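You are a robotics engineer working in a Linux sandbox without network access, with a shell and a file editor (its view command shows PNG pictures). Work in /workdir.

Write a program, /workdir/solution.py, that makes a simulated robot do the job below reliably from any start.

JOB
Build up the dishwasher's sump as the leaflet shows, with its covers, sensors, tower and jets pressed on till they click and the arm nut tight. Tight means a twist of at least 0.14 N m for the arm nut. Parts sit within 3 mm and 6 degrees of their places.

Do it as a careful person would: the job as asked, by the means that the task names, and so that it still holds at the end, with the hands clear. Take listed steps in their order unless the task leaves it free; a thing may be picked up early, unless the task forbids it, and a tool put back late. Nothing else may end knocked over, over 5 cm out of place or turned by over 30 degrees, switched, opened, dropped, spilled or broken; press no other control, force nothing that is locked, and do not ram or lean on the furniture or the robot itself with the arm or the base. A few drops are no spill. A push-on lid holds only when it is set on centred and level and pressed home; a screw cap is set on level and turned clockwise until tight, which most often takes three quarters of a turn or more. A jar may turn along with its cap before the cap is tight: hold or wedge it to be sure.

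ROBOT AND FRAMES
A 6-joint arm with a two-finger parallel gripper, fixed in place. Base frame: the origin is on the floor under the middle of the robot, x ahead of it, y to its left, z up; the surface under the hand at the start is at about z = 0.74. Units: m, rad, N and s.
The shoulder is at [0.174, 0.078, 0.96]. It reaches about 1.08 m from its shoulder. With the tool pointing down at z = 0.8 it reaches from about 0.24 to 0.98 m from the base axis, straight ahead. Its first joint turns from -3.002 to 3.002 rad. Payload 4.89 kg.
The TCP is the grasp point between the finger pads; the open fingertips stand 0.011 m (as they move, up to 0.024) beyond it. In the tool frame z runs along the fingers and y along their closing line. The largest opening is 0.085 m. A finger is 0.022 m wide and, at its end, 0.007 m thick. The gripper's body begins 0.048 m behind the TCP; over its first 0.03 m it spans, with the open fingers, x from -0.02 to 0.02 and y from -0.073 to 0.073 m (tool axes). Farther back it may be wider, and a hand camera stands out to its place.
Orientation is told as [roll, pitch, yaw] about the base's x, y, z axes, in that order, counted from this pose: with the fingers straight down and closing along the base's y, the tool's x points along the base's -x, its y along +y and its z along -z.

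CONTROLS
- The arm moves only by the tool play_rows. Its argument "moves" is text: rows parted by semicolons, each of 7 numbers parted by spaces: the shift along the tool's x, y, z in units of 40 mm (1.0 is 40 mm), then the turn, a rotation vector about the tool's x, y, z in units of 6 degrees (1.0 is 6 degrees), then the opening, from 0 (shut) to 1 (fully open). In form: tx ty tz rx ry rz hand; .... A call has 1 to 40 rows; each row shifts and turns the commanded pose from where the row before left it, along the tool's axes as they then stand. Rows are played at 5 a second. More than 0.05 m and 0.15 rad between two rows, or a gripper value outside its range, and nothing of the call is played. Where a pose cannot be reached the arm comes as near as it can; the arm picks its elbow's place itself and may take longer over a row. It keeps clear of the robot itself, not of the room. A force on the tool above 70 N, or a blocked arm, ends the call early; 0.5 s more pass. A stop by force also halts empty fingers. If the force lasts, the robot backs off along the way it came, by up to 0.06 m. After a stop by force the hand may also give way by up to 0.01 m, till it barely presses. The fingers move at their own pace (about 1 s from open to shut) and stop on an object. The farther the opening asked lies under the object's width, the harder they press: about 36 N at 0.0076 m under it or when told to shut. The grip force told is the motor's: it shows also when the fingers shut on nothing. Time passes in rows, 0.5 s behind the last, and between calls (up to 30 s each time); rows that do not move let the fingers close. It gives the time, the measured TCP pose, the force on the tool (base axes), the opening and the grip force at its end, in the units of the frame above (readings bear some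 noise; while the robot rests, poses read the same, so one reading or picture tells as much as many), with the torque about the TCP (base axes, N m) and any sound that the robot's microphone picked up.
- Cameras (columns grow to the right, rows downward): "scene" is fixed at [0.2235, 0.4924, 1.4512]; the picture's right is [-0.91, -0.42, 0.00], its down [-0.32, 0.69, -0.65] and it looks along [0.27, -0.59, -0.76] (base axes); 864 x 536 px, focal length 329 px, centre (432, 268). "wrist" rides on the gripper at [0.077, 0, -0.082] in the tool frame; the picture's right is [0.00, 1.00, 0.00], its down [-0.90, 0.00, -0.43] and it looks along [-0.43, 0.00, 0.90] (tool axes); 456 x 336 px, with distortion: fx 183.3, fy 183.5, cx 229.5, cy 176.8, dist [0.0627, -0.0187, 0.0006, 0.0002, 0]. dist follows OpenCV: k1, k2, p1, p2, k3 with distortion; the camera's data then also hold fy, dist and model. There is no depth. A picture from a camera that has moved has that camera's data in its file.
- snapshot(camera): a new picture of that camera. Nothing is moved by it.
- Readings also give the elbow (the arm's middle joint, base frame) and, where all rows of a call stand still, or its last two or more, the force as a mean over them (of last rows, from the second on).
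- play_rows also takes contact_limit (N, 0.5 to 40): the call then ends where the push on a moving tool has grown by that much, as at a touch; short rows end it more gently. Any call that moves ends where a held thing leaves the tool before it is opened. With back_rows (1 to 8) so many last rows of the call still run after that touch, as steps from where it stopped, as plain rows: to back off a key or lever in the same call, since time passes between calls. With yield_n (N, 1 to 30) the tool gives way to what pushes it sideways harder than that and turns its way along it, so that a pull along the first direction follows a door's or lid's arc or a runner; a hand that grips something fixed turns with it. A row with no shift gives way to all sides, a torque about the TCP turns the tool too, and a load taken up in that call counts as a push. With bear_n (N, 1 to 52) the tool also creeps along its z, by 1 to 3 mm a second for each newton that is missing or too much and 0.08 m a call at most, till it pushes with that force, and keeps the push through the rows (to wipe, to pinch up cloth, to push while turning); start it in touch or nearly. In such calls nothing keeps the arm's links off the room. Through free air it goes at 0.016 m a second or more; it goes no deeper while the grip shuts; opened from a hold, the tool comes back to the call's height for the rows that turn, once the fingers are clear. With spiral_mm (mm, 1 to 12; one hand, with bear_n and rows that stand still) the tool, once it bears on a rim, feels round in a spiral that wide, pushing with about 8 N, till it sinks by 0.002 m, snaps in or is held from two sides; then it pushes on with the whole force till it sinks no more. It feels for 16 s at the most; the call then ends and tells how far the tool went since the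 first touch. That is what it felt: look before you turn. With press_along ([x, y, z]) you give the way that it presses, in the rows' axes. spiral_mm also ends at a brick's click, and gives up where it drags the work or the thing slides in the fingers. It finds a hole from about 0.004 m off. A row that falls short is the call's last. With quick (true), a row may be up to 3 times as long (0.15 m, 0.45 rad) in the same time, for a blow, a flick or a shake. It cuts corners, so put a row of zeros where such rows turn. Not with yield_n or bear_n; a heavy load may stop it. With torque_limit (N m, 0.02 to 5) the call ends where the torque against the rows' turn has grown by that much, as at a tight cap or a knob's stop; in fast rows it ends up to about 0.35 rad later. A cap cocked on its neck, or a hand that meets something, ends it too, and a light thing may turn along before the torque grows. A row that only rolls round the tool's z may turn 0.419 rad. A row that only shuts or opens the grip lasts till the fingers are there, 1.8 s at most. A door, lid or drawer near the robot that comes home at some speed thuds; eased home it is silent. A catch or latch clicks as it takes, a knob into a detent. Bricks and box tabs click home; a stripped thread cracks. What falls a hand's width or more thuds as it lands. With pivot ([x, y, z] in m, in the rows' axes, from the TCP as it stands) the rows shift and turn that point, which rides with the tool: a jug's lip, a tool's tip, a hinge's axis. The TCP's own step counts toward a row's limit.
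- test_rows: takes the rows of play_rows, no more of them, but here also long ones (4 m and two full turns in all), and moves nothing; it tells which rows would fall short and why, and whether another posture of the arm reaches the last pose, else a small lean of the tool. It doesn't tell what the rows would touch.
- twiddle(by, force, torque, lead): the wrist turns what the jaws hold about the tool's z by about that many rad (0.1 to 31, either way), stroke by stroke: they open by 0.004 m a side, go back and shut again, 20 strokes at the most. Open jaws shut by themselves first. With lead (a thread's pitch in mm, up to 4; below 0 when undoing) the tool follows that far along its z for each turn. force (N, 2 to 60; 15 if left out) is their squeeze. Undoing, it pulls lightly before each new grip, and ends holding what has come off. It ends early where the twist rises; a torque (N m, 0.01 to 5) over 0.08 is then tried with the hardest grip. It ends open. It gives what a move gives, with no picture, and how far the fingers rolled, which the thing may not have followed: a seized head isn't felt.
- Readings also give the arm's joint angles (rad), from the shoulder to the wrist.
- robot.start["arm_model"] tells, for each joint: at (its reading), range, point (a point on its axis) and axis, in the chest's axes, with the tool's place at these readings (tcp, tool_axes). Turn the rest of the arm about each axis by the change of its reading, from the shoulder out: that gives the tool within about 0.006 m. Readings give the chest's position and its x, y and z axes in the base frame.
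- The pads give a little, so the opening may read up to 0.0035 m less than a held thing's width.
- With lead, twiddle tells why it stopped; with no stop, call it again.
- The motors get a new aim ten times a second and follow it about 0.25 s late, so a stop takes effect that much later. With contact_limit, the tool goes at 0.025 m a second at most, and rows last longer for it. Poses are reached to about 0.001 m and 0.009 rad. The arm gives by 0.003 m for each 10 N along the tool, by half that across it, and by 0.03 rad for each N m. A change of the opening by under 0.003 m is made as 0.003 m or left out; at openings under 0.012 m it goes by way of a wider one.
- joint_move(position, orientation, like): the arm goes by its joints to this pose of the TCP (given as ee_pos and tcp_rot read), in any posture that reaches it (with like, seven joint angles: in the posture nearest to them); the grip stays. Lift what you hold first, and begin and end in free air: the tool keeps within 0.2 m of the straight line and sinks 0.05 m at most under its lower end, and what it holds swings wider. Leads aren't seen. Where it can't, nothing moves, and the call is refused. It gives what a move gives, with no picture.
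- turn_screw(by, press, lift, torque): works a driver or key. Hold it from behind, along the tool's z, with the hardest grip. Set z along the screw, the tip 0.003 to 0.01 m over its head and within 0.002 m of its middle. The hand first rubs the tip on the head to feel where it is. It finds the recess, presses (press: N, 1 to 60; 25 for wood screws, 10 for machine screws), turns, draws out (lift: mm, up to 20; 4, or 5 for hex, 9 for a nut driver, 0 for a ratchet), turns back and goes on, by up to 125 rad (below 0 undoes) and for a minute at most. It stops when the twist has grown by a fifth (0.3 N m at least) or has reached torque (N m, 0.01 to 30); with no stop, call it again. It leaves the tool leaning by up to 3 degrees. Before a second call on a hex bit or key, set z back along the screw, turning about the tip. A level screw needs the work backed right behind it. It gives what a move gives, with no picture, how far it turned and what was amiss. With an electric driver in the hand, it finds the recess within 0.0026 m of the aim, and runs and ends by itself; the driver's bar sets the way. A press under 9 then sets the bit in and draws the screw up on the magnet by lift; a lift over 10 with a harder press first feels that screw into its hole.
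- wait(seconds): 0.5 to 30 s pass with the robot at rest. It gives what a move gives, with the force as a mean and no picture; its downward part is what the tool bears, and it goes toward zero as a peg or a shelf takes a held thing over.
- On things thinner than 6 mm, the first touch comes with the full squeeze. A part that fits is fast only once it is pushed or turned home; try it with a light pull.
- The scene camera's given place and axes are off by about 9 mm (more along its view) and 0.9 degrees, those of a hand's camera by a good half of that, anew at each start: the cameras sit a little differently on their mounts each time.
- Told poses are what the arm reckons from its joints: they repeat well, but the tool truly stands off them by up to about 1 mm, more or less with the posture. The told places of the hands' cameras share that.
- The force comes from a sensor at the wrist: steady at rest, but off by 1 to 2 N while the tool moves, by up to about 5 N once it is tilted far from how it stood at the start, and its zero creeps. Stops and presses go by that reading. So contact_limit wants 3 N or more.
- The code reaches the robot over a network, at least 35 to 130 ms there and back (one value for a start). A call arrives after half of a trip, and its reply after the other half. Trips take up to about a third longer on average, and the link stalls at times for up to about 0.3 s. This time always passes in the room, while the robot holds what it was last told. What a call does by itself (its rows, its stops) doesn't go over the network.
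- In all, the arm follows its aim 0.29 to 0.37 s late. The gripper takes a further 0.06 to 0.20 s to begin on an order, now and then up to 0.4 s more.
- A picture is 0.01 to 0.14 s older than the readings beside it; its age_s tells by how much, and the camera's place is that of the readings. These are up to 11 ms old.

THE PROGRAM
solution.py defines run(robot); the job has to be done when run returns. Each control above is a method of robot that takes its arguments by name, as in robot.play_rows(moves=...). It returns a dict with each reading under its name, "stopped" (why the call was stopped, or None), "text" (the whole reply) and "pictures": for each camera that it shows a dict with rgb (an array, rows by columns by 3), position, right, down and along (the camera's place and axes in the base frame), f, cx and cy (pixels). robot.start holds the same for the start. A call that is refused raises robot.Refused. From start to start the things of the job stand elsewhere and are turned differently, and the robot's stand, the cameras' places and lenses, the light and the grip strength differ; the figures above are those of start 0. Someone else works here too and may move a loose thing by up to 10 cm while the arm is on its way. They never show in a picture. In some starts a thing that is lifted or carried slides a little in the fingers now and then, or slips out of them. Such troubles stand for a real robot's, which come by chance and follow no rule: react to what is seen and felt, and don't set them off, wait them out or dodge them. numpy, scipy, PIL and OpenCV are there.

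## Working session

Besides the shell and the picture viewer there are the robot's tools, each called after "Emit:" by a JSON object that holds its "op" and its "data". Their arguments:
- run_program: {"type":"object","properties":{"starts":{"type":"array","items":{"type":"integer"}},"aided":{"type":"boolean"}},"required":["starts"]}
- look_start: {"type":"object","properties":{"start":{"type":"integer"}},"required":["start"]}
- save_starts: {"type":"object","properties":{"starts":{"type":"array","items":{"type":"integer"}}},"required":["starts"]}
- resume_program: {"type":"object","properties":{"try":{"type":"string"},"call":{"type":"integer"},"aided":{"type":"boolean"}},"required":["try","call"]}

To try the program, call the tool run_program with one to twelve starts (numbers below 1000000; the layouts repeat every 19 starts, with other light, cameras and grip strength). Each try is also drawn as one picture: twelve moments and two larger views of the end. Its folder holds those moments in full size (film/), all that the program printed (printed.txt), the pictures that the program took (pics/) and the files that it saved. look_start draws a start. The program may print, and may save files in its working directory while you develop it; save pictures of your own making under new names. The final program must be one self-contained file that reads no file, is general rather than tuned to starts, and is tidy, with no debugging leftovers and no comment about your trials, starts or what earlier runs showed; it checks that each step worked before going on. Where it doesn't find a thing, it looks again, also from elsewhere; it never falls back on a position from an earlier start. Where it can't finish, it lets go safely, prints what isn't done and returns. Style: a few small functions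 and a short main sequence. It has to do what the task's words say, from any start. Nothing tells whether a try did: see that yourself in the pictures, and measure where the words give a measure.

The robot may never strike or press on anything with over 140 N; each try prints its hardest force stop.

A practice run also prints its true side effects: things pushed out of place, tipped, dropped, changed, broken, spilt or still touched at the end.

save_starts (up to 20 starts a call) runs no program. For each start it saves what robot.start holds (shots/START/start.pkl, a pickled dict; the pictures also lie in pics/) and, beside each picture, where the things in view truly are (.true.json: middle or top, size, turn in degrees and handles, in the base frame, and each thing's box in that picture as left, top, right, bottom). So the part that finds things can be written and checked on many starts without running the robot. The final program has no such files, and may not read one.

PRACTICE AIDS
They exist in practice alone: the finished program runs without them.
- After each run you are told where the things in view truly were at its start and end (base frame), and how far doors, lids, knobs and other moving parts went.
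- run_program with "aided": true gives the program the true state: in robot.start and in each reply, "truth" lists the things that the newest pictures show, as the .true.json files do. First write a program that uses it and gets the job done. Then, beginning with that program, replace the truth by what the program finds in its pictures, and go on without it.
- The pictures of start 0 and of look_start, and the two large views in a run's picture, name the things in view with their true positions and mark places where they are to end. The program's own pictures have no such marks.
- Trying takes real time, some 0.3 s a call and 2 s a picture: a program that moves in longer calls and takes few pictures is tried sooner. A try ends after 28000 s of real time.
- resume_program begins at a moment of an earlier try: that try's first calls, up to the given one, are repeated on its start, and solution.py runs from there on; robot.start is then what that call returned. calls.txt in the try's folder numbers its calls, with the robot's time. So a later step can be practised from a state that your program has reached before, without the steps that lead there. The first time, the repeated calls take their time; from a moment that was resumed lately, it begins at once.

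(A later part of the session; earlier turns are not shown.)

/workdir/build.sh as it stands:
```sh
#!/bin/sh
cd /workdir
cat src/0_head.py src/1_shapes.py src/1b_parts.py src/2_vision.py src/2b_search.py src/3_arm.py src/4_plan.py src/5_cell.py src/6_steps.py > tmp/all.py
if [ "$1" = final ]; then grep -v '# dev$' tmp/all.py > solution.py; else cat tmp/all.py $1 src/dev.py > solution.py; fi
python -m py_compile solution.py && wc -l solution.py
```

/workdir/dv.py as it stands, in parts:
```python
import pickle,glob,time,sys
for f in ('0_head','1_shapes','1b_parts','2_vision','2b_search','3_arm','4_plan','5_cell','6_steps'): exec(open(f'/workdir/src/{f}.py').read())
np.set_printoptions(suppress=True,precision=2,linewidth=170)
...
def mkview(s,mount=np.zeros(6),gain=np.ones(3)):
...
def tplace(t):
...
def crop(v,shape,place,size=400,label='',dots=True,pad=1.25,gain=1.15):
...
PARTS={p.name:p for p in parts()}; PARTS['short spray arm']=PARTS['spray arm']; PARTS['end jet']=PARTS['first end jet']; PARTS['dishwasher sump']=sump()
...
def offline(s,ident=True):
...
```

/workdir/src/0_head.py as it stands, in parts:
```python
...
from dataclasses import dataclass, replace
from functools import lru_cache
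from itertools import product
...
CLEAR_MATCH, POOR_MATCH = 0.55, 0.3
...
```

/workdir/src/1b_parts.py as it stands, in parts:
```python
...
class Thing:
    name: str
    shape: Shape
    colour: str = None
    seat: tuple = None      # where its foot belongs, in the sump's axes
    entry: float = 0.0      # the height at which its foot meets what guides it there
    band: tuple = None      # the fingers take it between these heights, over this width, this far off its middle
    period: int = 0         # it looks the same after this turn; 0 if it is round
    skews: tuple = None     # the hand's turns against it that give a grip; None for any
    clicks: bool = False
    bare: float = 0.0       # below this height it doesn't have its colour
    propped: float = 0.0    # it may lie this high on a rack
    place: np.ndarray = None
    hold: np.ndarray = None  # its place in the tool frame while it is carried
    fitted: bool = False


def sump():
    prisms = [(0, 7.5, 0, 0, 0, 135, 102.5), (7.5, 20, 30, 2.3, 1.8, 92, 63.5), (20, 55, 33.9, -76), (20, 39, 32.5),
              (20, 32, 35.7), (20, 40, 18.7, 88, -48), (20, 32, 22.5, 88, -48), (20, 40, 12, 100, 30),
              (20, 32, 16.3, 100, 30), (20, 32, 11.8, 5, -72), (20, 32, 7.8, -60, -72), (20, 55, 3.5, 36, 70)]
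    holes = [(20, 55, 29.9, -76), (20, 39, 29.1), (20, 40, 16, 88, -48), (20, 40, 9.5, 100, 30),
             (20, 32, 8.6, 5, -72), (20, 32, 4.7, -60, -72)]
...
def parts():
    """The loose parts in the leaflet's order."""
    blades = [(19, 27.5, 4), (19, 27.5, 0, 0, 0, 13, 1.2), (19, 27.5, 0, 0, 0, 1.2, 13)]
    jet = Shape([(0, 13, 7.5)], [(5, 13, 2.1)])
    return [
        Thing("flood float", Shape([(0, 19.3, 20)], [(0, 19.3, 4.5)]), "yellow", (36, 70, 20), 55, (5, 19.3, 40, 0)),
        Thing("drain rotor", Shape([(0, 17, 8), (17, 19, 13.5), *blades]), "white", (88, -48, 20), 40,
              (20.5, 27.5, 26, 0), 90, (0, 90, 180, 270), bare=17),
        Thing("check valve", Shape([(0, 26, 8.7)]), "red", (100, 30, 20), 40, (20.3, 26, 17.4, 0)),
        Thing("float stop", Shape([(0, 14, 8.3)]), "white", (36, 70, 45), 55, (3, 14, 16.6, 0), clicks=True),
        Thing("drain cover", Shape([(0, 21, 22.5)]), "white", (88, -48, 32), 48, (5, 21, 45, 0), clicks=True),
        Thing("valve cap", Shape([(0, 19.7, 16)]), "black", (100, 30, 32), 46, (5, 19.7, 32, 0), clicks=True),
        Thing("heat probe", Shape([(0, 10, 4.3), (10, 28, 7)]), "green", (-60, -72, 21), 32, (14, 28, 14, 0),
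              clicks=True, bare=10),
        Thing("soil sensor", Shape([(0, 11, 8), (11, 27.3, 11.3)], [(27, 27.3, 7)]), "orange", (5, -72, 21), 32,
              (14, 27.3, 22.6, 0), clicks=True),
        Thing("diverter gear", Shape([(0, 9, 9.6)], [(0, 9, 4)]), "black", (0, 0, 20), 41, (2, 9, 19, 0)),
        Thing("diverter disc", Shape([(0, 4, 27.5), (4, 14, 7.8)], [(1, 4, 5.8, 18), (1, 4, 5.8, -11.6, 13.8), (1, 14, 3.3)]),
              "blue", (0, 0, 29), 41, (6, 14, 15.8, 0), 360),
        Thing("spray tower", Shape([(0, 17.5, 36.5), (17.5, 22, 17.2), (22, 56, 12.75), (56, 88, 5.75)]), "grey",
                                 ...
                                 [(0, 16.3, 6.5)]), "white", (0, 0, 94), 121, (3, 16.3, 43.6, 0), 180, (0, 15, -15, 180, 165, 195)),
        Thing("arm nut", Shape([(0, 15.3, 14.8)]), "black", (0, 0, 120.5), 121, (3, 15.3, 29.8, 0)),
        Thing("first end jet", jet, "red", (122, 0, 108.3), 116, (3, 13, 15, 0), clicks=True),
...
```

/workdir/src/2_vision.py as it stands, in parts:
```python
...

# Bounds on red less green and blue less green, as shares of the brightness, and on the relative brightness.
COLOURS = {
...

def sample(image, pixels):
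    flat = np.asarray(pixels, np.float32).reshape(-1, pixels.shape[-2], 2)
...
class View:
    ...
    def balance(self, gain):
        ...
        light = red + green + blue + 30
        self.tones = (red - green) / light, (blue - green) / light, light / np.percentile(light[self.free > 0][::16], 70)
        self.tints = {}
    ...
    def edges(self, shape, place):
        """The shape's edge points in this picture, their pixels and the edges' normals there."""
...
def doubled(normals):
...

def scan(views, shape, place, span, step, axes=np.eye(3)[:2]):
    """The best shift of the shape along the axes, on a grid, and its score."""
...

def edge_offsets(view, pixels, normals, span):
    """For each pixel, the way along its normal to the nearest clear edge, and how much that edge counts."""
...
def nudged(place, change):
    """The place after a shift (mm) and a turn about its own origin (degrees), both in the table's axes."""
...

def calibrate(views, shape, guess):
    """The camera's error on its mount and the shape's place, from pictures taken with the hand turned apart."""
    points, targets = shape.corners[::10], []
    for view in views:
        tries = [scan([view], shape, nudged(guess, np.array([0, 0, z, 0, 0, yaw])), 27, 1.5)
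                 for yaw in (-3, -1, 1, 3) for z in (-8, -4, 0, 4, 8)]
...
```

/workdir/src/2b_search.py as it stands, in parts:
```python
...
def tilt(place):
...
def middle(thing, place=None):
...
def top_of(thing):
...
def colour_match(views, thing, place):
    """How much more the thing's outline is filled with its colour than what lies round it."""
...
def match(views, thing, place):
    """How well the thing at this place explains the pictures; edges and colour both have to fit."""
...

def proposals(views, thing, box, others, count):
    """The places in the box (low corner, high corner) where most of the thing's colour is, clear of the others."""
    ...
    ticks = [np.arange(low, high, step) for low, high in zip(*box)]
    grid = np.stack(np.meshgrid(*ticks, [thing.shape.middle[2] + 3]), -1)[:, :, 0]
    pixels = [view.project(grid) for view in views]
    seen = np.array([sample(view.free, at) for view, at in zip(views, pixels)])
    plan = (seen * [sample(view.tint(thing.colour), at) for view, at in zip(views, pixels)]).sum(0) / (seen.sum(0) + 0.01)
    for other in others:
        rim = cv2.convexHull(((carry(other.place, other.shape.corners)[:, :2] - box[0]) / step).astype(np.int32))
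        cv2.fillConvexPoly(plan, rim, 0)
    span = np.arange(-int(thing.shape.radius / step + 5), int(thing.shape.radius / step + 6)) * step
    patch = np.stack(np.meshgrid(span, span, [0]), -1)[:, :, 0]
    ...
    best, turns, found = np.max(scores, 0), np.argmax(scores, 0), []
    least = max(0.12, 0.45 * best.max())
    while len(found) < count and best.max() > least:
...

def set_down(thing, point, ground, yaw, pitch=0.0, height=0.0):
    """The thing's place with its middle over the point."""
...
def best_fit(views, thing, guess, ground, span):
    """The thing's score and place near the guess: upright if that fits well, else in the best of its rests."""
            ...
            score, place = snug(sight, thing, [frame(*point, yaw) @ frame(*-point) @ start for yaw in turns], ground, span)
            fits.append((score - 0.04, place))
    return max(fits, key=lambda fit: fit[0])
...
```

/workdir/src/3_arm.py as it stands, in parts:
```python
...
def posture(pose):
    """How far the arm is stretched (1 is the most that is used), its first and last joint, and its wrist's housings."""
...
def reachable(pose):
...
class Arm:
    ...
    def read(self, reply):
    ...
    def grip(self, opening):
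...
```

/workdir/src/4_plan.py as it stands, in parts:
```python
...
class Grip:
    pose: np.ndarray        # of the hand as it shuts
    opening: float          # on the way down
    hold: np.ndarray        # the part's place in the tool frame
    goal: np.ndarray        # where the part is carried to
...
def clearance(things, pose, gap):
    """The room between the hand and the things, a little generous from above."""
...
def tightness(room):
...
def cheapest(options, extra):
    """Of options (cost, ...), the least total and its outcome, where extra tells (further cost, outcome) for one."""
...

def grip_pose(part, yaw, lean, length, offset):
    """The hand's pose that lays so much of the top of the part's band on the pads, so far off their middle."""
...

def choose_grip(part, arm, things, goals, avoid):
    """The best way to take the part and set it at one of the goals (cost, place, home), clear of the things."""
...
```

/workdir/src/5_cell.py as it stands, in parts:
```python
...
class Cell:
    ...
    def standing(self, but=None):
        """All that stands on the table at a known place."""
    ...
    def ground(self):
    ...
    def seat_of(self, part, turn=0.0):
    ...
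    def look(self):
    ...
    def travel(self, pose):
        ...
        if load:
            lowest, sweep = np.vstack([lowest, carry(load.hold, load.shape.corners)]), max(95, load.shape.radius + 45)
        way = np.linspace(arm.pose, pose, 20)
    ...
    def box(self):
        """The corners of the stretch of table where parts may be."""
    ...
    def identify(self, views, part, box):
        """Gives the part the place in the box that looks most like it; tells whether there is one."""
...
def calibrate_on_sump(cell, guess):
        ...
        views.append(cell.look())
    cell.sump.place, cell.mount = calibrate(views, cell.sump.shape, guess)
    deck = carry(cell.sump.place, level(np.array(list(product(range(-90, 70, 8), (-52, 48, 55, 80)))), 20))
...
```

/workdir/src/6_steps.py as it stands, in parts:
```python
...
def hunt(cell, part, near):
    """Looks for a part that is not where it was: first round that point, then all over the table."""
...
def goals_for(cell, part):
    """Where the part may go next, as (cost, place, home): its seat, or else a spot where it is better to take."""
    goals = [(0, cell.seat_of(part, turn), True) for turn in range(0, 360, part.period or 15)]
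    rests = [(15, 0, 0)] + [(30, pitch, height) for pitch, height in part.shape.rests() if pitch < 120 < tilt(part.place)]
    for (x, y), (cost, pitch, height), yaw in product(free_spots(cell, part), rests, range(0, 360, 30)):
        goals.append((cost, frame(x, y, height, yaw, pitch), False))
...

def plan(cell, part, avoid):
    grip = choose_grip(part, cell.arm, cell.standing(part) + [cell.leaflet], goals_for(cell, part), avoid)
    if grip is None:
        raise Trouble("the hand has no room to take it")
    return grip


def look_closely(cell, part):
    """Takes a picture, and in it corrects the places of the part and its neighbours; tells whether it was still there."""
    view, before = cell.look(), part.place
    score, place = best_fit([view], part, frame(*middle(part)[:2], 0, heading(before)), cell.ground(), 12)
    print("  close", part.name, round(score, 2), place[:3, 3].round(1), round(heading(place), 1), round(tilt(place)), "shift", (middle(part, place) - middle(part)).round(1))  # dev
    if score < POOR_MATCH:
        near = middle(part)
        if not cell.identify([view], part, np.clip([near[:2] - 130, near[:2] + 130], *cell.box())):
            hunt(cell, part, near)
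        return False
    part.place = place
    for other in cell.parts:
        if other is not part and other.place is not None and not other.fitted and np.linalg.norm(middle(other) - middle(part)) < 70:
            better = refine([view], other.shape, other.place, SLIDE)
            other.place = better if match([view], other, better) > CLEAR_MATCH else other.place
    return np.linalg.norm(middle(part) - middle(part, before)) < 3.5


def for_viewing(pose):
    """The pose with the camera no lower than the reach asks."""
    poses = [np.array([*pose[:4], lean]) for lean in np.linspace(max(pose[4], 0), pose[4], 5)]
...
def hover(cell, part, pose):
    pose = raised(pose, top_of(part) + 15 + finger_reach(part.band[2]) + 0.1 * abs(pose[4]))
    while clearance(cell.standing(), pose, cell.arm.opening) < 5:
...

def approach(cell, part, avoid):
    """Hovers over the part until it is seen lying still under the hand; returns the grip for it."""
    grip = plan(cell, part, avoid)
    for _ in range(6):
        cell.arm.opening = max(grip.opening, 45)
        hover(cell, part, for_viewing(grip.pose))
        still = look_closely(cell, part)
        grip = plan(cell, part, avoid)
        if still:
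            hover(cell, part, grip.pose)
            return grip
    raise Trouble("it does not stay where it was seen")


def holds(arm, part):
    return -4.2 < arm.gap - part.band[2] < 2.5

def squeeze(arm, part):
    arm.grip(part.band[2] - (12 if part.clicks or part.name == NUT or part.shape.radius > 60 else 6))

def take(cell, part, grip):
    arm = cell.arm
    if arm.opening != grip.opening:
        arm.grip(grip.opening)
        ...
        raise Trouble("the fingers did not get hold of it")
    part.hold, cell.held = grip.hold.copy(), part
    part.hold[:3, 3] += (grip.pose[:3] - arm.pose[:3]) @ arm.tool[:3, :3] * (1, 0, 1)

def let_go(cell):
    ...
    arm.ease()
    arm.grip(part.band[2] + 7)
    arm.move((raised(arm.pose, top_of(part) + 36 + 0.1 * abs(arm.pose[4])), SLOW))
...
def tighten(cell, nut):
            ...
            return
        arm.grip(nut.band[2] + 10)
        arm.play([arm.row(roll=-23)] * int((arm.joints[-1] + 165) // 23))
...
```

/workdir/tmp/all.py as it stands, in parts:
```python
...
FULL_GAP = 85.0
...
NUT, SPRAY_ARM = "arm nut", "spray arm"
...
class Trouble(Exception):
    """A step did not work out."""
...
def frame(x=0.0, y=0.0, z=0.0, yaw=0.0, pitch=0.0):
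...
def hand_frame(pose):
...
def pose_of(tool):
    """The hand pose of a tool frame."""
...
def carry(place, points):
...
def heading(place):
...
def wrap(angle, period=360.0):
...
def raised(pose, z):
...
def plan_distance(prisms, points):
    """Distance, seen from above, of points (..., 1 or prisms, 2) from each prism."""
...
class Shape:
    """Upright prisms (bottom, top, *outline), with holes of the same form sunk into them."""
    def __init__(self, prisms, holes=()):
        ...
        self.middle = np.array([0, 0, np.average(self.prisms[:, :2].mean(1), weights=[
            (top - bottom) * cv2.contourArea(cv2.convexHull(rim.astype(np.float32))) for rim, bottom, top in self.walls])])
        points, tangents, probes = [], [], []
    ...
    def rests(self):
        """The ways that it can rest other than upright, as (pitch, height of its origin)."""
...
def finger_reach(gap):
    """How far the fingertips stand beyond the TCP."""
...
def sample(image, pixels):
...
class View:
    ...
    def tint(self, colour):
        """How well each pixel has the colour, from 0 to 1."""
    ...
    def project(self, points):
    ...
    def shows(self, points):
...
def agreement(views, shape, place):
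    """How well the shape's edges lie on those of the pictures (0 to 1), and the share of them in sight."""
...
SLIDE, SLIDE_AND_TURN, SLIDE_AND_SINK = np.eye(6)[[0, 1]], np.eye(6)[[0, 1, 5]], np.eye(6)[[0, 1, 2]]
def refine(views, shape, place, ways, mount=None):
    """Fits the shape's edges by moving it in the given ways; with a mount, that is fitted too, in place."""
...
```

View /workdir/tmp/a.jpg

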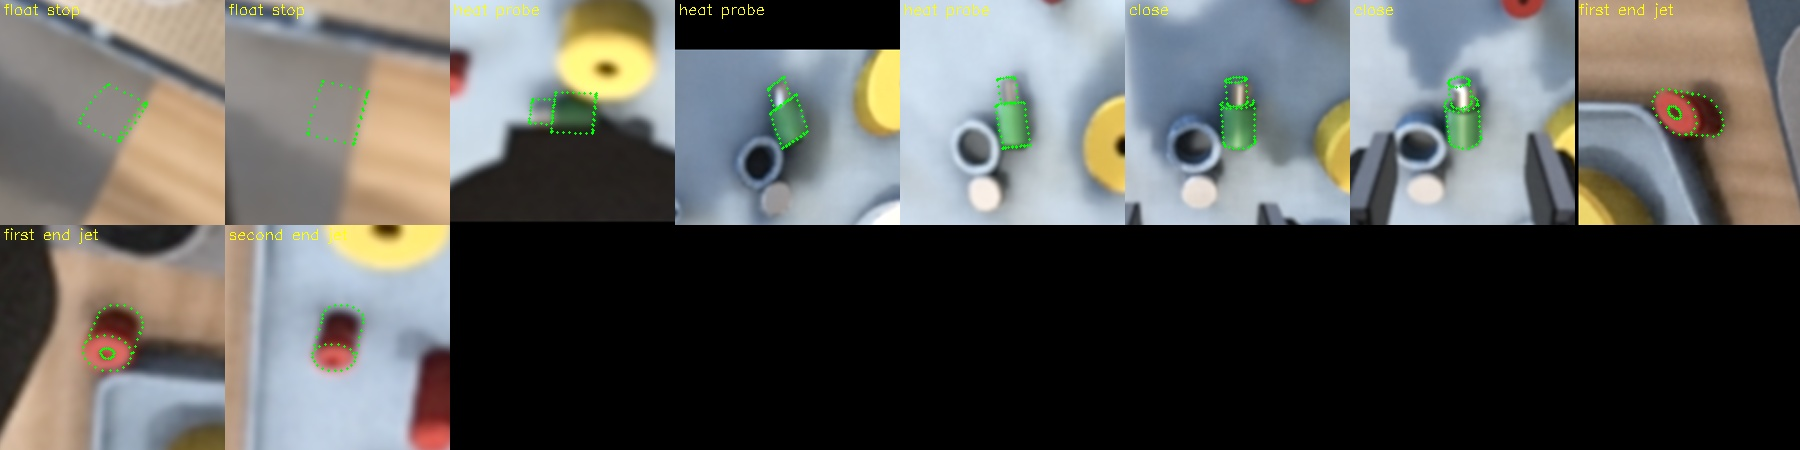

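```bash
cd /workdir && python - <<'E'
s=open('src/1b_parts.py').read()
s=s.replace("Shape([(0, 13, 7.5)], [(5, 13, 2.1)])","Shape([(0, 13, 7.5)], [(9, 13, 2.1), (0, 9, 4.3)])")
s=s.replace("Shape([(0, 14, 8.3)])","Shape([(0, 14, 8.3)], [(0, 10, 3.8)])")
s=s.replace("Shape([(0, 21, 22.5)])","Shape([(0, 21, 22.5)], [(0, 18, 19)])")
s=s.replace("Shape([(0, 19.7, 16)])","Shape([(0, 19.7, 16)], [(0, 17, 12.3)])")
s=s.replace("Shape([(0, 15.3, 14.8)])","Shape([(0, 15.3, 14.8)], [(0, 12, 6.2)])")
s=s.replace('''    hold: np.ndarray = None  # its place in the tool frame while it is carried
''','''    grip: object = None     # how it is held while it is carried
''')
open('src/1b_parts.py','w').write(s)
s=open('src/2b_search.py').read()
s=s.replace('''    grid = np.stack(np.meshgrid(*ticks, [thing.shape.middle[2] + 3]), -1)[:, :, 0]
    pixels = [view.project(grid) for view in views]
    seen = np.array([sample(view.free, at) for view, at in zip(views, pixels)])
    plan = (seen * [sample(view.tint(thing.colour), at) for view, at in zip(views, pixels)]).sum(0) / (seen.sum(0) + 0.01)
''','''    grid = np.stack(np.meshgrid(*ticks, [thing.shape.middle[2] + 3]), -1)[:, :, 0]
    total, count_seen = 0.0, 0.01
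    for view, lift in product(views, (0, min(thing.shape.height - thing.shape.middle[2], 25))):
        pixels = view.project(grid + (0, 0, lift))
        seen = sample(view.free, pixels)
        total, count_seen = total + seen * sample(view.tint(thing.colour), pixels), count_seen + seen
    plan = total / count_seen
''')
s=s.replace("least = max(0.12, 0.45 * best.max())","least = max(0.08, 0.3 * best.max())")
s=s.replace("fits.append((score - 0.04, place))","fits.append((score - (0.1 if pitch == 180 else 0.04), place))")
open('src/2b_search.py','w').write(s)

s=open('src/4_plan.py').read()
s=s.replace('''    opening: float          # on the way down
''','''    width: float            # of the part between the fingers
    opening: float          # on the way down
''')
a=s.index('def grip_pose('); b=s.index('def choose_grip(')
s=s[:a]+'''def grip_pose(part, yaw, lean, share, offset):
    """The hand's pose with that share of the part's band on the pads, so far off their middle, and the width there."""
    bottom, top, width, aside = part.band
    turn, length = hand_frame((0, 0, 0, yaw, lean))[:3, :3], share * (top - bottom)
    along = abs(turn[:, 2] @ part.place[:3, 2])
    depth = length / 2 * along + 4.5 * (1 - along ** 2)
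    centre = carry(part.place, np.array([aside, 0, top - length / 2]))
    if abs(turn[:, 1] @ part.place[:3, 2]) > 0.5:
        span = (carry(part.place, part.shape.corners) - centre) @ turn[:, 1]
        centre, width = centre + turn[:, 1] * (span.max() + span.min()) / 2, np.ptp(span)
    return np.array([*centre - turn @ (offset, 0, finger_reach(width) - depth), yaw, lean]), width


def grip_options(part, arm, avoid):
    """Ways to take the part, as (cost, yaw, lean, share, offset); a lying part may also be taken by its ends."""
    upright, lying = tilt(part.place) < 20, 20 < tilt(part.place) < 160
    skews = (0, 180) if lying else part.skews or range(0, 360, 15)
    ways = list(product(skews, range(-40, 41, 10) if upright else range(-45, 61, 5))) + [(90, 0), (-90, 0)] * int(lying)
    for (skew, lean), share, offset in product(ways, (1, 0.7, 0.45), (0, 3.5, -3.5, 7, -7)):
        yaw = wrap(skew + heading(part.place) * (lying or bool(part.skews)))
        cost = abs(wrap(yaw - arm.pose[3])) / 90 + abs(yaw) / 180 + abs(offset) * 0.4 + (1 - share) * 6
        cost += max(0.1 * lean, -0.2 * lean) * upright + 6 * sum(abs(wrap(yaw - tried, 180)) < 20 for tried in avoid)
        yield cost, yaw, lean, share, offset


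def choose_grip(part, arm, things, goals, avoid):
    """The best way to take the part and set it at one of the goals (cost, place, home), clear of the things."""
    known = {}

    def set_down_cost(pose, gap, goal, home):
        if not reachable(pose) or not -46 < pose[4] < 61:
            return np.inf, None
        key = tuple(pose.round(1))
        if key not in known:
            known[key] = tightness(clearance(things, pose, gap))
        return known[key], (goal, home)

    def grip_cost(yaw, lean, share, offset):
        pose, width = grip_pose(part, yaw, lean, share, offset)
        narrow, wide = round(width + 6), min(round(width + 13), FULL_GAP)
        if narrow > FULL_GAP or not reachable(pose) or not reachable(raised(pose, pose[2] + 60)):
            return np.inf, None
        tight = tightness(clearance(things + [part], pose, narrow))
        if tight > 40:
            return np.inf, None
        hold, options = np.linalg.inv(hand_frame(pose)) @ part.place, []
        for cost, goal, home in goals:
            tool, screwed = goal @ np.linalg.inv(hold), home and part.name == NUT
            if abs(tool[2, 1]) < 0.02 and not (screwed and (lean or offset)):
                put = pose_of(tool)
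                roll = abs(posture(put)[2] + 150) / 30 if screwed else abs(wrap(put[3] - yaw)) / 120 + abs(put[3]) / 240
                options.append((cost + roll, put, narrow, goal, home))
        cost, outcome = cheapest(options, set_down_cost)
        roomy = tightness(clearance(things + [part], pose, wide)) < tight + 1.5
        return tight + cost + 1.5 * (not roomy), outcome and Grip(pose, width, wide if roomy else narrow, hold, *outcome)

    return cheapest(grip_options(part, arm, avoid), grip_cost)[1]
'''
open('src/4_plan.py','w').write(s)

s=open('src/6_steps.py').read()
s=s.replace('''    rests = [(15, 0, 0)] + [(30, pitch, height) for pitch, height in part.shape.rests() if pitch < 120 < tilt(part.place)]
''','''    rests = [(15, 0, 0)] + [(30, pitch, height) for pitch, height in part.shape.rests() if pitch < 120 and tilt(part.place) > 20]
''')
s=s.replace("-4.2 < arm.gap - part.band[2] < 2.5","-4.2 < arm.gap - part.grip.width < 2.5")
s=s.replace("arm.grip(part.band[2] - (12","arm.grip(part.grip.width - (12")
s=s.replace("arm.grip(part.band[2] + 7)","arm.grip(part.grip.width + 7)").replace("arm.grip(nut.band[2] + 10)","arm.grip(nut.grip.width + 10)")
s=s.replace('''    arm = cell.arm
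    if arm.opening != grip.opening:''','''    arm, part.grip = cell.arm, grip
    if arm.opening != grip.opening:''')
s=s.replace('''    part.hold, cell.held = grip.hold.copy(), part
    part.hold[:3, 3] +=''','''    cell.held = part
    grip.hold[:3, 3] +=''')
s=s.replace("part.hold","part.grip.hold").replace("finger_reach(part.band[2])","finger_reach(cell.arm.opening)").replace("top_of(part) + 15 +","top_of(part) + 17 +")
open('src/6_steps.py','w').write(s)
s=open('src/5_cell.py').read()
s=s.replace("load.hold","load.grip.hold")
open('src/5_cell.py','w').write(s)
E
cat > tmp/plan.py <<'E'
exec(open('/workdir/dv.py').read())
for s in map(int,sys.argv[1:]):
    t0=time.time(); cell,V,S,T=offline(s); T['spray arm']=T.get('short spray arm'); out=['%.0fs'%(time.time()-t0)]
    for p in cell.parts:
        t0=time.time(); t=T.get(p.name)
        try:
            if p.place is None: raise Trouble('none')
            e=np.hypot(*(carry(p.place,np.array([0,0,p.shape.height/2]))[:2]-np.array(t['centre'][:2])*1000)) if t else 0
            g=plan(cell,p,[]); put=pose_of(g.goal@np.linalg.inv(g.hold)); th=cell.standing(p)+[cell.leaflet]; c=clearance(th+[p],g.pose,g.opening),clearance(th,put,g.width+6)
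            if g.pose[4] or not g.home or min(c)<2 or e>2.5 or tilt(p.place)>1 or g.opening-g.width<10: out.append('%s e%.0f T%.0f y%.0f l%.0f o%.0f>y%.0f l%.0f %sc%.1f/%.1f %.1fs'%(p.name,e,tilt(p.place),g.pose[3],g.pose[4],g.opening-g.width,put[3],put[4],'' if g.home else 'SPOT ',*c,time.time()-t0))
        except Trouble as e: out.append(p.name+' '+str(e))
        p.place=cell.seat_of(p); p.fitted=True
    print(s,' | '.join(out),flush=True)
E
(python tmp/plan.py 2 3 4 5 8 10 > tmp/o1 2>&1 & python tmp/plan.py 11 12 13 14 16 18 > tmp/o2 2>&1; wait); cat tmp/o1 tmp/o2
```

```text
2 16s | heat probe e2 T90 y72 l55 o13>y70 l-35 c2.4/4.8 5.1s | spray tower none | spray arm e1 T0 y1 l0 o6>y85 l0 c3.3/16.7 0.1s | arm nut the hand has no room to take it
3 16s | float stop none | heat probe e1 T90 y-84 l0 o13>y-90 l0 SPOT c3.5/4.5 0.8s | spray tower none | flat screen e0 T0 y45 l-10 o13>y49 l-10 c4.9/6.8 0.1s | spray arm e0 T0 y0 l-10 o13>y-86 l-10 c3.0/16.4 0.0s
4 14s | heat probe e1 T90 y-47 l-40 o13>y-63 l50 c2.2/4.0 5.1s | fine filter e0 T0 y0 l-10 o13>y-3 l-10 c44.3/3.2 0.1s | flat screen e1 T0 y-105 l30 o13>y-108 l30 c4.0/5.5 0.4s | spray arm e1 T0 y-165 l40 o13>y-78 l40 c3.8/15.4 0.1s
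5 16s | heat probe e1 T90 y-44 l-45 o13>y-56 l45 c2.9/5.0 2.5s | spray tower none | flat screen e2 T0 y45 l-10 o13>y49 l-10 c5.5/6.8 0.1s | spray arm e1 T0 y-0 l-10 o13>y-86 l-10 c2.6/16.4 0.0s | arm nut none
8 15s | heat probe e0 T90 y43 l55 o13>y41 l-35 c2.4/4.8 4.5s | spray tower none | flat screen e0 T0 y-15 l-10 o13>y-19 l-10 c5.5/6.0 0.1s
10 15s | heat probe e0 T90 y43 l-45 o13>y90 l45 c2.9/5.0 5.2s | spray tower none | flat screen e0 T0 y-105 l20 o13>y-105 l20 c4.7/5.6 0.2s | spray arm e1 T0 y15 l-20 o13>y-75 l-20 c2.5/15.6 0.1s | arm nut the hand has no room to take it
11 18s | heat probe e1 T90 y-32 l0 o13>y-30 l0 SPOT c4.5/4.5 1.0s | spray tower none | fine filter e2 T0 y0 l-10 o13>y7 l-10 c44.3/3.2 0.1s | flat screen e1 T0 y-120 l30 o13>y-128 l30 c4.0/5.5 0.4s | spray arm e1 T0 y-165 l30 o13>y-83 l30 c3.6/14.9 0.1s | first end jet the hand has no room to take it | second end jet e0 T90 y-89 l60 o13>y-8 l-30 c3.5/1.6 7.3s
12 16s | heat probe e2 T90 y90 l55 o13>y93 l-35 c2.4/4.8 5.2s | flat screen e2 T0 y-105 l20 o13>y-102 l20 c4.7/5.6 0.2s | spray arm e1 T0 y15 l-20 o13>y-72 l-20 c2.8/15.6 0.1s
13 15s | heat probe none | flat screen e2 T0 y45 l-10 o13>y45 l-10 c5.5/6.8 0.1s | spray arm e1 T0 y-0 l-10 o13>y90 l-10 c3.4/16.4 0.0s
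14 16s | heat probe e0 T90 y75 l60 o13>y66 l-30 c2.2/5.5 4.8s | spray tower none | flat screen e2 T0 y-15 l-10 o13>y-24 l-10 c5.5/6.0 0.1s | second end jet e0 T90 y177 l60 o13>y171 l-30 c1.9/1.6 6.7s
16 15s | heat probe e1 T90 y86 l55 o13>y90 l-35 c2.4/4.8 4.9s | spray tower none | fine filter e1 T0 y0 l-10 o13>y-0 l-10 c44.3/3.2 0.1s | flat screen e1 T0 y-120 l30 o13>y-120 l30 c4.0/5.5 0.3s | spray arm e0 T0 y-165 l30 o13>y-75 l30 c3.6/14.9 0.1s | arm nut the hand has no room to take it | second end jet e0 T90 y-7 l60 o13>y-0 l-30 c3.9/1.6 3.2s
18 16s | heat probe e1 T90 y115 l55 o13>y112 l-35 c2.4/4.8 5.0s | fine filter e1 T0 y0 l-10 o13>y7 l-10 c44.3/3.2 0.1s | flat screen e0 T0 y-120 l30 o13>y-112 l30 c4.0/5.5 0.4s | spray arm e0 T0 y-165 l30 o13>y-68 l30 c2.9/14.9 0.1s | arm nut e0 T0 y90 l0 o6>y172 l0 c3.2/13.3 0.6s
```

```bash
cd /workdir && python - <<'E'
s=open('src/2b_search.py').read()
a=s.index('def proposals('); b=s.index('def set_down(')
s=s[:a]+'''def colour_plan(views, colour, grid):
    """How much the points of the grid have the colour in the pictures that show them."""
    pixels = [view.project(grid) for view in views]
    seen = np.array([sample(view.free, at) for view, at in zip(views, pixels)])
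    return (seen * [sample(view.tint(colour), at) for view, at in zip(views, pixels)]).sum(0) / (seen.sum(0) + 0.01)


def proposals(views, thing, box, others, count):
    """The places in the box (low corner, high corner) where most of the thing's colour is, clear of the others."""
    shape = thing.shape
    step = float(np.clip(shape.radius / 12, 2, 5))
    grid = np.stack(np.meshgrid(*[np.arange(low, high, step) for low, high in zip(*box)], [3]), -1)[:, :, 0]
    plans = [colour_plan(views, thing.colour, grid + (0, 0, z)) for z in (shape.middle[2], shape.height)[:1 + (shape.radius < 30)]]
    for plan, other in product(plans, others):
        rim = cv2.convexHull(((carry(other.place, other.shape.corners)[:, :2] - box[0]) / step).astype(np.int32))
        cv2.fillConvexPoly(plan, rim, 0)
    span = np.arange(-int(shape.radius / step + 5), int(shape.radius / step + 6)) * step
    patch = np.stack(np.meshgrid(span, span, [0]), -1)[:, :, 0]
    tries, scores = list(product(np.arange(0, 180, 4) if shape.radius > 60 else [0], plans)), []
    for yaw, plan in tries:
        off = plan_distance(shape.prisms, carry(frame(yaw=-yaw), patch)[..., None, :2]).min(-1)
        inner, ring = off < 0, (off > step) & (off < 4 * step)
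        scores.append(cv2.filter2D(plan, -1, inner / inner.sum() - 0.6 * ring / ring.sum(), borderType=cv2.BORDER_CONSTANT))
    best, which, found = np.max(scores, 0), np.argmax(scores, 0), []
    least = max(0.08, 0.3 * best.max())
    while len(found) < count and best.max() > least:
        at = np.unravel_index(best.argmax(), best.shape)
        found.append(frame(*grid[at][:2], 0, tries[which[at]][0]))
        best[np.hypot(*(grid - grid[at])[..., :2].transpose(2, 0, 1)) < np.clip(1.5 * shape.radius, 15, 100)] = 0
    return found


'''+s[b:]
open('src/2b_search.py','w').write(s)
E
./build.sh; (python tmp/plan.py 2 3 > tmp/o1 2>&1 & python tmp/plan.py 11 13 > tmp/o2 2>&1; wait); cat tmp/o1 tmp/o2
```

```text
1317 solution.py
2 14s | heat probe e2 T90 y72 l55 o13>y70 l-35 c2.4/4.8 4.6s | spray arm e1 T0 y1 l0 o6>y85 l0 c3.3/16.7 0.1s
3 16s | float stop none | heat probe e1 T90 y-84 l0 o13>y-90 l-0 SPOT c3.5/4.5 0.8s | flat screen e0 T0 y45 l-10 o13>y49 l-10 c4.9/6.8 0.1s | spray arm e0 T0 y0 l-10 o13>y-86 l-10 c3.0/16.4 0.0s
11 16s | heat probe e1 T90 y-32 l0 o13>y-30 l0 SPOT c4.5/4.5 0.8s | fine filter e2 T0 y0 l-10 o13>y7 l-10 c44.3/3.2 0.1s | flat screen e1 T0 y-120 l30 o13>y-128 l30 c4.0/5.5 0.3s | spray arm e1 T0 y-165 l30 o13>y-83 l30 c3.6/14.9 0.1s | first end jet the hand has no room to take it | second end jet e0 T90 y-89 l60 o13>y-8 l-30 c3.5/1.6 6.5s
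13 14s | heat probe none | flat screen e2 T0 y45 l-10 o13>y45 l-10 c5.5/6.8 0.0s | spray arm e1 T0 y-0 l-10 o13>y90 l-10 c3.4/16.4 0.0s
```

```bash
cd /workdir && cat > tmp/a.py <<'E'
exec(open('/workdir/dv.py').read())
ims=[]
for s,names in ((3,('float stop',)),(11,('first end jet','second end jet')),(13,('heat probe',))):
    cell,V,S,T=offline(s)
    for p in cell.parts:
        if p.name in names:
            pl=p.place
            if p.name in T:
                t=T[p.name]; print(t); pl=tplace(t)
                if t['tilt']>5: pl=set_down(p,pl[:3,3],cell.ground(),0,90,7)
                sc,q=best_fit(V[1:],p,frame(*middle(p,pl)[:2]),cell.ground(),12); pl=q
                print('fit at truth',sc,q[:3,3],tilt(q),[ (round(agreement([v],p.shape,q)[0],2),round(colour_match([v],p,q),2)) for v in V[1:]], [g[:2,3] for g in proposals(V[1:],p,cell.box(),[x for x in cell.parts if x is not p and x.place is not None],6)])
            else: print(pl[:3,3],tilt(pl),match(V[1:],p,pl), match(V[1:],p,refine(V[1:],p.shape,set_down(p,middle(p),cell.ground(),0),SLIDE)))
            for v in V[1:]:
                if v.shows(carry(pl,p.shape.corners)).mean()>.3: 
                    ims.append(crop(v,p.shape,pl,225,p.name,pad=3)); w=copy.copy(v); w.rgb=np.dstack([v.tint(p.colour)*255]*3); ims.append(crop(w,p.shape,pl,225,p.name,pad=3))
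cv2.imwrite('tmp/a.jpg',grid(ims,8))
E
python tmp/a.py 2>&1 | sed 's/np.float64//g;s/np.float32//g;s/array//g'
```

```text
{'name': 'float stop', 'centre': [0.726, -0.102, 0.751], 'size': [0.017, 0.017, 0.014], 'yaw': -32.0, 'tilt': 0, 'foot_top_z': [0.744, 0.758]}
fit at truth 0.39252257416545044 [ 726.74 -103.9     4.  ] 0.0 [(0.0, (0.0)), (0.0, (0.0)), (0.0, (0.0)), (0.0, (0.0)), ((0.13), (-0.08)), ((0.31), (0.38)), ((0.43), (0.76))] [([488.,  32.]), ([926., 452.]), ([904., 626.]), ([532.,  54.]), ([928.,  52.]), ([910.,   8.])]
[631.17 144.5   11.5 ] 90.00000250447806 0.5253926114759256 0.4622810050600373
[638.89  42.07  11.5 ] 90.00000250447806 0.5098473306514456 0.4672949051668035
{'name': 'heat probe', 'centre': [0.846, -0.211, 0.747], 'size': [0.014, 0.014, 0.028], 'yaw': 44.0, 'tilt': 90, 'foot_top_z': [0.74, 0.754]}
fit at truth 0.29274757067391405 [ 853.21 -200.55    7.  ] 90.00000250447806 [(0.0, (0.0)), (0.0, (0.0)), (0.0, (0.0)), (0.0, (0.0)), (0.0, (0.0)), ((0.25), (0.38)), ((0.31), (0.37))] [([ 834., -208.]), ([ 824., -196.])]
```

View /workdir/tmp/a.jpg

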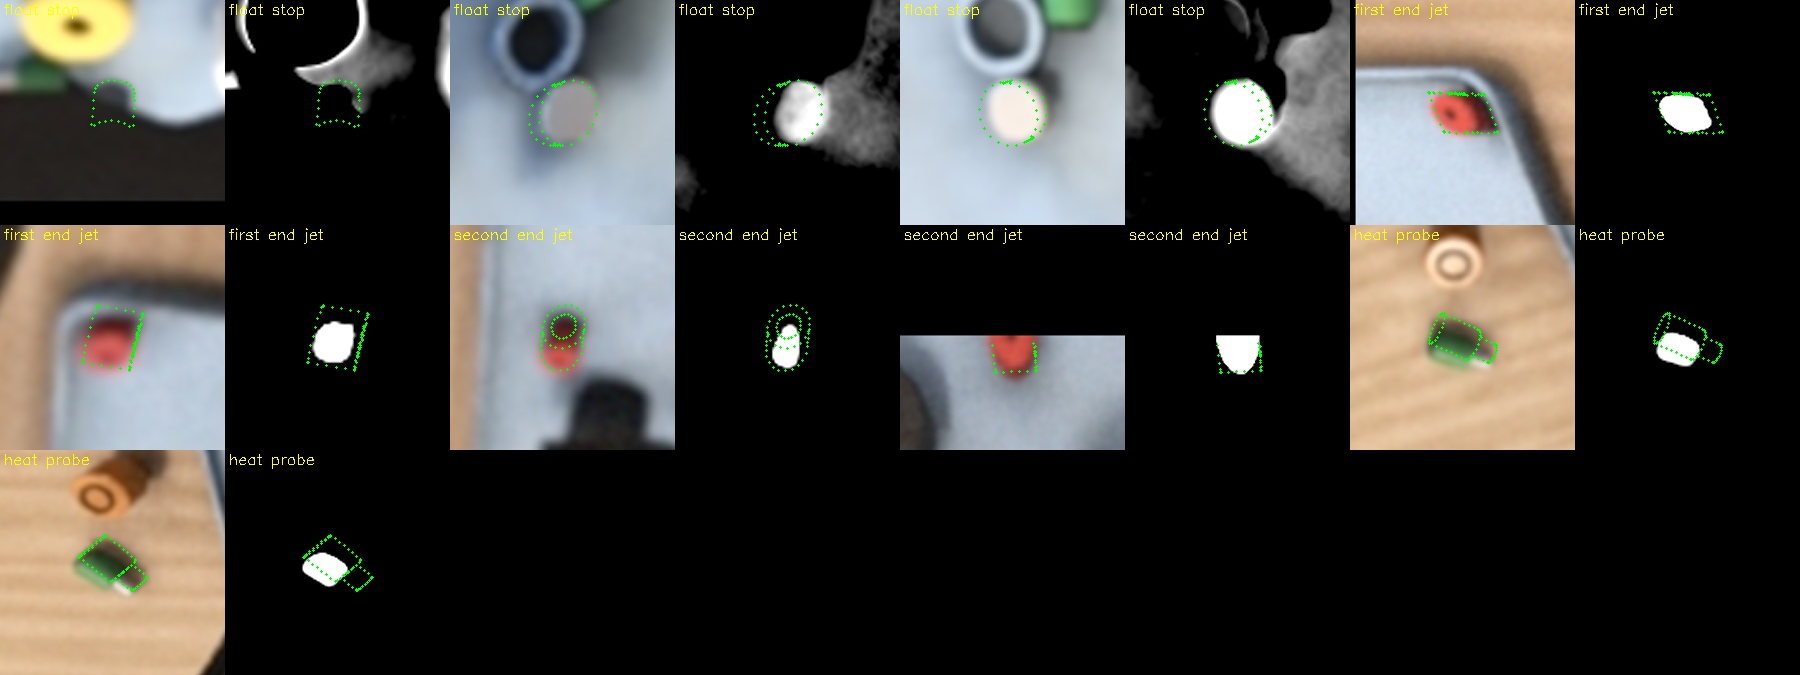

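```bash
cd /workdir && python - <<'E'
s=open('src/2_vision.py').read()
a=s.index('# Bounds on red'); b=s.index('def sample(')
s=s[:a]+'''# Bounds on warmth and on magenta, as shares of the brightness, and on the brightness against the picture's.
COLOURS = {
    "red": ((0.2, 1), (0.17, 1), (0, 9)),
    "orange": ((0.185, 0.5), (-0.07, 0.14), (0, 9)),
    "yellow": ((0.15, 0.5), (-0.4, -0.09), (0, 9)),
    "green": ((-0.2, 0.14), (-1, -0.11), (0, 9)),
    "blue": ((-1, -0.17), (0.02, 1), (0, 9)),
    "pale blue": ((-0.19, -0.05), (-0.05, 0.05), (0.2, 9)),
    "white": ((-0.045, 0.06), (-0.06, 0.05), (0.55, 9)),
    "grey": ((-0.055, 0.06), (-0.06, 0.05), (0.4, 1.6)),
    "dark": ((-0.11, 0.06), (-0.06, 0.06), (-1, 0.78)),
    "black": ((-0.07, 0.09), (-0.06, 0.06), (-1, 0.55)),
}


'''+s[b:]
s=s.replace("self.tones = (red - green) / light, (blue - green) / light, light / np.percentile(light[self.free > 0][::16], 70)",
 "usual = np.percentile(light[self.free > 0][::16], 70)\n        self.tones = (red - blue) / light, (red + blue - 2 * green) / light, light / usual")
a=s.index('def scan('); b=s.index('def edge_offsets(')
s=s[:a]+'''def scan(views, thing, place, span, step, axes=np.eye(3)[:2]):
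    """The score and the place of the best shift of the thing along the axes, on a grid, by edges and colour."""
    ticks = np.arange(-(span // step), span // step + 1) * step
    shifts = np.stack(np.meshgrid(*[ticks] * len(axes)), -1).reshape(-1, len(axes))
    total, count, inner = np.zeros(len(shifts)), 0, carry(place, thing.inner)

    def moved(points):
        pixels = view.project(points)
        return pixels + np.tensordot(shifts, np.array([view.project(points + axis) - pixels for axis in axes]), 1)

    for view in views:
        points, _, normals, _ = view.edges(thing.shape, place)
        if len(points):
            few = slice(None, None, 1 + len(points) // 200)
            total += sample(view.soft_lines, moved(points[few])).reshape(len(shifts), -1) @ doubled(normals[few]).ravel()
            count += len(points[few])
            if len(inner):
                total += 0.3 * len(points[few]) * sample(view.tint(thing.colour), moved(inner)).mean(1)
    return total.max() / (count + 8), nudged(place, np.append(shifts[total.argmax()] @ axes, np.zeros(3)))


'''+s[b:]
s=s.replace("def calibrate(views, shape, guess):","def calibrate(views, thing, guess):").replace("    points, targets = shape.corners[::10], []","    shape = thing.shape\n    points, targets = shape.corners[::10], []").replace("scan([view], shape, nudged(guess","scan([view], thing, nudged(guess")
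open('src/2_vision.py','w').write(s)
s=open('src/1b_parts.py').read()
s=s.replace('''    fitted: bool = False
''','''    fitted: bool = False

    @cached_property
    def inner(self):
        """Points just inside the coloured part of a small thing."""
        points = self.shape.corners[(self.shape.corners[:, 2] >= self.bare) & (self.shape.radius < 30)]
        return (0.7 * points + 0.3 * points.mean(0))[::1 + len(points) // 30] if len(points) else points
''')
open('src/1b_parts.py','w').write(s)
s=open('src/0_head.py').read()
s=s.replace("import lru_cache","import cached_property, lru_cache")
open('src/0_head.py','w').write(s)
import re
for f in ('2b_search','5_cell','6_steps'):
    s=open(f'src/{f}.py').read()
    s=re.sub(r'scan\((\[?views?\]?), (\w+)\.shape,',r'scan(\1, \2,',s)
    s=s.replace('calibrate(views, cell.sump.shape, guess)','calibrate(views, cell.sump, guess)').replace("- 0.6 * ring","- 0.9 * ring")
    open(f'src/{f}.py','w').write(s)
s=open('src/6_steps.py').read()
a=s.index('def plan('); b=s.index('def for_viewing(')
s=s[:a]+'''def plan(cell, part, avoid):
    return choose_grip(part, cell.arm, cell.standing(part) + [cell.leaflet], goals_for(cell, part), avoid)


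def look_closely(cell, part):
    """Corrects the places of the part and its neighbours from above; tells whether it was still where it had been."""
    arm, near = cell.arm, middle(part)
    views, guess = [cell.look()], frame(*near[:2], 0, heading(part.place))
    score, place = best_fit(views, part, guess, cell.ground(), 12)
    if score > POOR_MATCH and tilt(place) > 20:
        hover(cell, part, for_viewing(np.array([*near, arm.pose[3] - 70 * np.sign(arm.pose[3] + 0.1), 0])))
        views.append(cell.look())
        score, place = best_fit(views, part, guess, cell.ground(), 12)
    print("  close", part.name, round(score, 2), place[:3, 3].round(1), round(heading(place), 1), round(tilt(place)), "shift", (middle(part, place) - middle(part)).round(1))  # dev
    if score < POOR_MATCH:
        if not cell.identify(views[-1:], part, np.clip([near[:2] - 130, near[:2] + 130], *cell.box())):
            hunt(cell, part, near)
        return False
    part.place = place
    for other in cell.standing(part):
        if other.seat and not other.fitted and np.linalg.norm(middle(other) - near) < 70:
            better = refine(views, other.shape, other.place, SLIDE)
            other.place = better if match(views, other, better) > CLEAR_MATCH else other.place
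    return np.linalg.norm(middle(part) - near) < 3.5


'''+s[b:]
a=s.index('def approach('); b=s.index('def holds(')
s=s[:a]+'''def approach(cell, part, avoid):
    """Hovers over the part until it is seen lying still under the hand; returns the grip for it."""
    for _ in range(6):
        grip = plan(cell, part, avoid) if tilt(part.place) < 20 else None
        cell.arm.opening = max(grip.opening, 45) if grip else FULL_GAP
        hover(cell, part, for_viewing(grip.pose if grip else np.array([*middle(part), 35, 0])))
        if look_closely(cell, part):
            grip = plan(cell, part, avoid)
            if not grip:
                raise Trouble("the hand has no room to take it")
            hover(cell, part, grip.pose)
            return grip
    raise Trouble("it does not stay where it was seen")


'''+s[b:]
open('src/6_steps.py','w').write(s)
E
grep -n "scan(" src/*.py | cut -c1-150; sed -i "s/g=plan(cell,p,\[\]);/g=plan(cell,p,[])\n            if not g: raise Trouble('no room T%.0f'%tilt(p.place))\n           /" tmp/plan.py
(python tmp/plan.py 2 3 4 5 8 10 > tmp/o1 2>&1 & python tmp/plan.py 11 12 13 14 16 18 > tmp/o2 2>&1; wait); cat tmp/o1 tmp/o2 | sed -E 's/\| (flat screen|spray arm|fine filter) e[012] [^|]*//g'
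```

```text
src/2_vision.py:113:def scan(views, thing, place, span, step, axes=np.eye(3)[:2]):
src/2_vision.py:203:        tries = [scan([view], thing, nudged(guess, np.array([0, 0, z, 0, 0, yaw])), 27, 1.5)
src/2b_search.py:107:    tries = sorted((scan(views, thing, place, span, step) for place in places), key=lambda found: -found[0])
src/2b_search.py:113:            place = scan(views, thing, nudged(place, np.eye(6)[2] * sink), 6, 1)[1]
src/5_cell.py:70:    best = max((scan(views, thing, place, 39, 3) for place in places), key=lambda found: found[0])[1]
src/5_cell.py:128:        tray.place = refine(views, tray.shape, scan(views, tray, tray.place, 20, 2)[1], SLIDE_AND_TURN)
src/6_steps.py:138:    place = refine([view], built.shape, scan([view], built, built.place, 4, 1)[1], SLIDE_AND_TURN)
src/6_steps.py:157:    seen = refine([view], part.shape, scan([view], part, place, 8, 1, axes[[0, 2]])[1], ways)
src/6_steps.py:171:            tries = [scan([view], rotor, turned(rotor.place, yaw), 2, 1) for yaw in range(-20, 21)]
2 14s | heat probe e2 T90 y72 l55 o13>y70 l-35 c2.4/4.8 4.7s 
3 16s | drain rotor no room T180 | float stop none | heat probe e1 T90 y-87 l0 o13>y-90 l-0 SPOT c4.6/4.5 0.8s | arm bearing no room T90 
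4 14s | heat probe e1 T90 y-47 l-40 o13>y-63 l50 c2.2/4.0 4.9s | second end jet e0 T90 y-1 l60 o13>y-3 l-30 c3.9/1.6 3.2s
5 16s | heat probe e1 T90 y-44 l-45 o13>y-56 l45 c2.9/5.0 2.6s 
8 15s | heat probe e0 T90 y43 l55 o13>y41 l-35 c2.4/4.8 4.5s 
10 15s | heat probe e0 T90 y43 l-45 o13>y90 l45 c2.9/5.0 4.9s | arm nut e0 T0 y-45 l30 o13>y-45 l30 SPOT c1.5/3.2 6.0s
11 16s | heat probe e1 T90 y-32 l0 o13>y-30 l0 SPOT c4.5/4.5 0.9s | first end jet no room T90 | second end jet e0 T90 y-89 l60 o13>y-8 l-30 c3.5/1.6 6.4s
12 16s | heat probe e2 T90 y90 l55 o13>y93 l-35 c2.4/4.8 5.1s | first end jet e0 T90 y-14 l0 o13>y-0 l-0 SPOT c4.6/4.6 3.6s
13 15s | heat probe e2 T90 y-132 l60 o13>y-135 l-30 c2.6/5.3 5.2s 
14 15s | heat probe e0 T90 y75 l60 o13>y66 l-30 c2.2/5.5 4.9s | second end jet e0 T90 y-3 l60 o13>y-9 l-30 c3.9/1.6 5.7s
16 16s | heat probe e1 T90 y86 l55 o13>y90 l-35 c2.4/4.8 5.0s | second end jet e0 T90 y-7 l0 o13>y0 l-0 SPOT c4.6/4.6 3.2s
18 15s | heat probe e1 T90 y115 l55 o13>y112 l-35 c2.4/4.8 5.1s | arm nut e0 T0 y90 l0 o6>y172 l0 c3.2/13.3 0.6s
```

```bash
cd /workdir && cat > tmp/a.py <<'E'
exec(open('/workdir/dv.py').read())
cell,V,S,T=offline(3,False)
ims=[]
for v in (V[1],V[7]):
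    ims.append(cv2.resize(np.clip(v.rgb*cell.gain,0,255)[:,:,::-1].astype(np.uint8),None,fx=.5,fy=.5)); ims.append(cv2.resize(np.dstack([v.tint('white')*255]*3).astype(np.uint8),None,fx=.5,fy=.5))
    f=np.dstack(v.tones)[::5,::5].reshape(-1,3); t=f[(f[:,0]<-0.03)&(f[:,0]>-.17)&(f[:,2]>.8)]; print(np.percentile(t,(5,50,80,95),0))
top=np.hstack(ims); ims=[]; p=PARTS['end jet']
for s in (4,14,16,12):
    cell,V,S,T=offline(s,False); o=cell.trays[0].place[:2,3]
    q=frame(*(o+(-120,5)),4); A=[mkview(x,cell.mount,cell.gain) for x in S[3:]]; A=[v for v in A if v.shows(carry(q,p.shape.corners)).mean()>.8]
    q=refine(A,p.shape,scan(A,p,q,8,1)[1],SLIDE); A.sort(key=lambda v:np.linalg.norm(v.eye-q[:3,3]))
    for v in A[:2]: ims+= [crop(v,p.shape,q,228,'%.2f'%match([v],p,q),pad=1.5),crop(v,p.shape,q,228,'',dots=False,pad=1.5)]
cv2.imwrite('tmp/a.jpg',np.vstack([top,grid(ims,8)]))
E
python tmp/a.py 2>&1 | sed 's/np.float64//g;s/np.float32//g;s/array//g'
```

```text
[[-0.13 -0.01  0.82]
 [-0.11  0.    1.  ]
 [-0.09  0.01  1.12]
 [-0.05  0.02  1.21]]
[[-0.14 -0.01  0.84]
 [-0.1   0.    1.06]
 [-0.07  0.01  1.12]
 [-0.06  0.02  1.2 ]]
```

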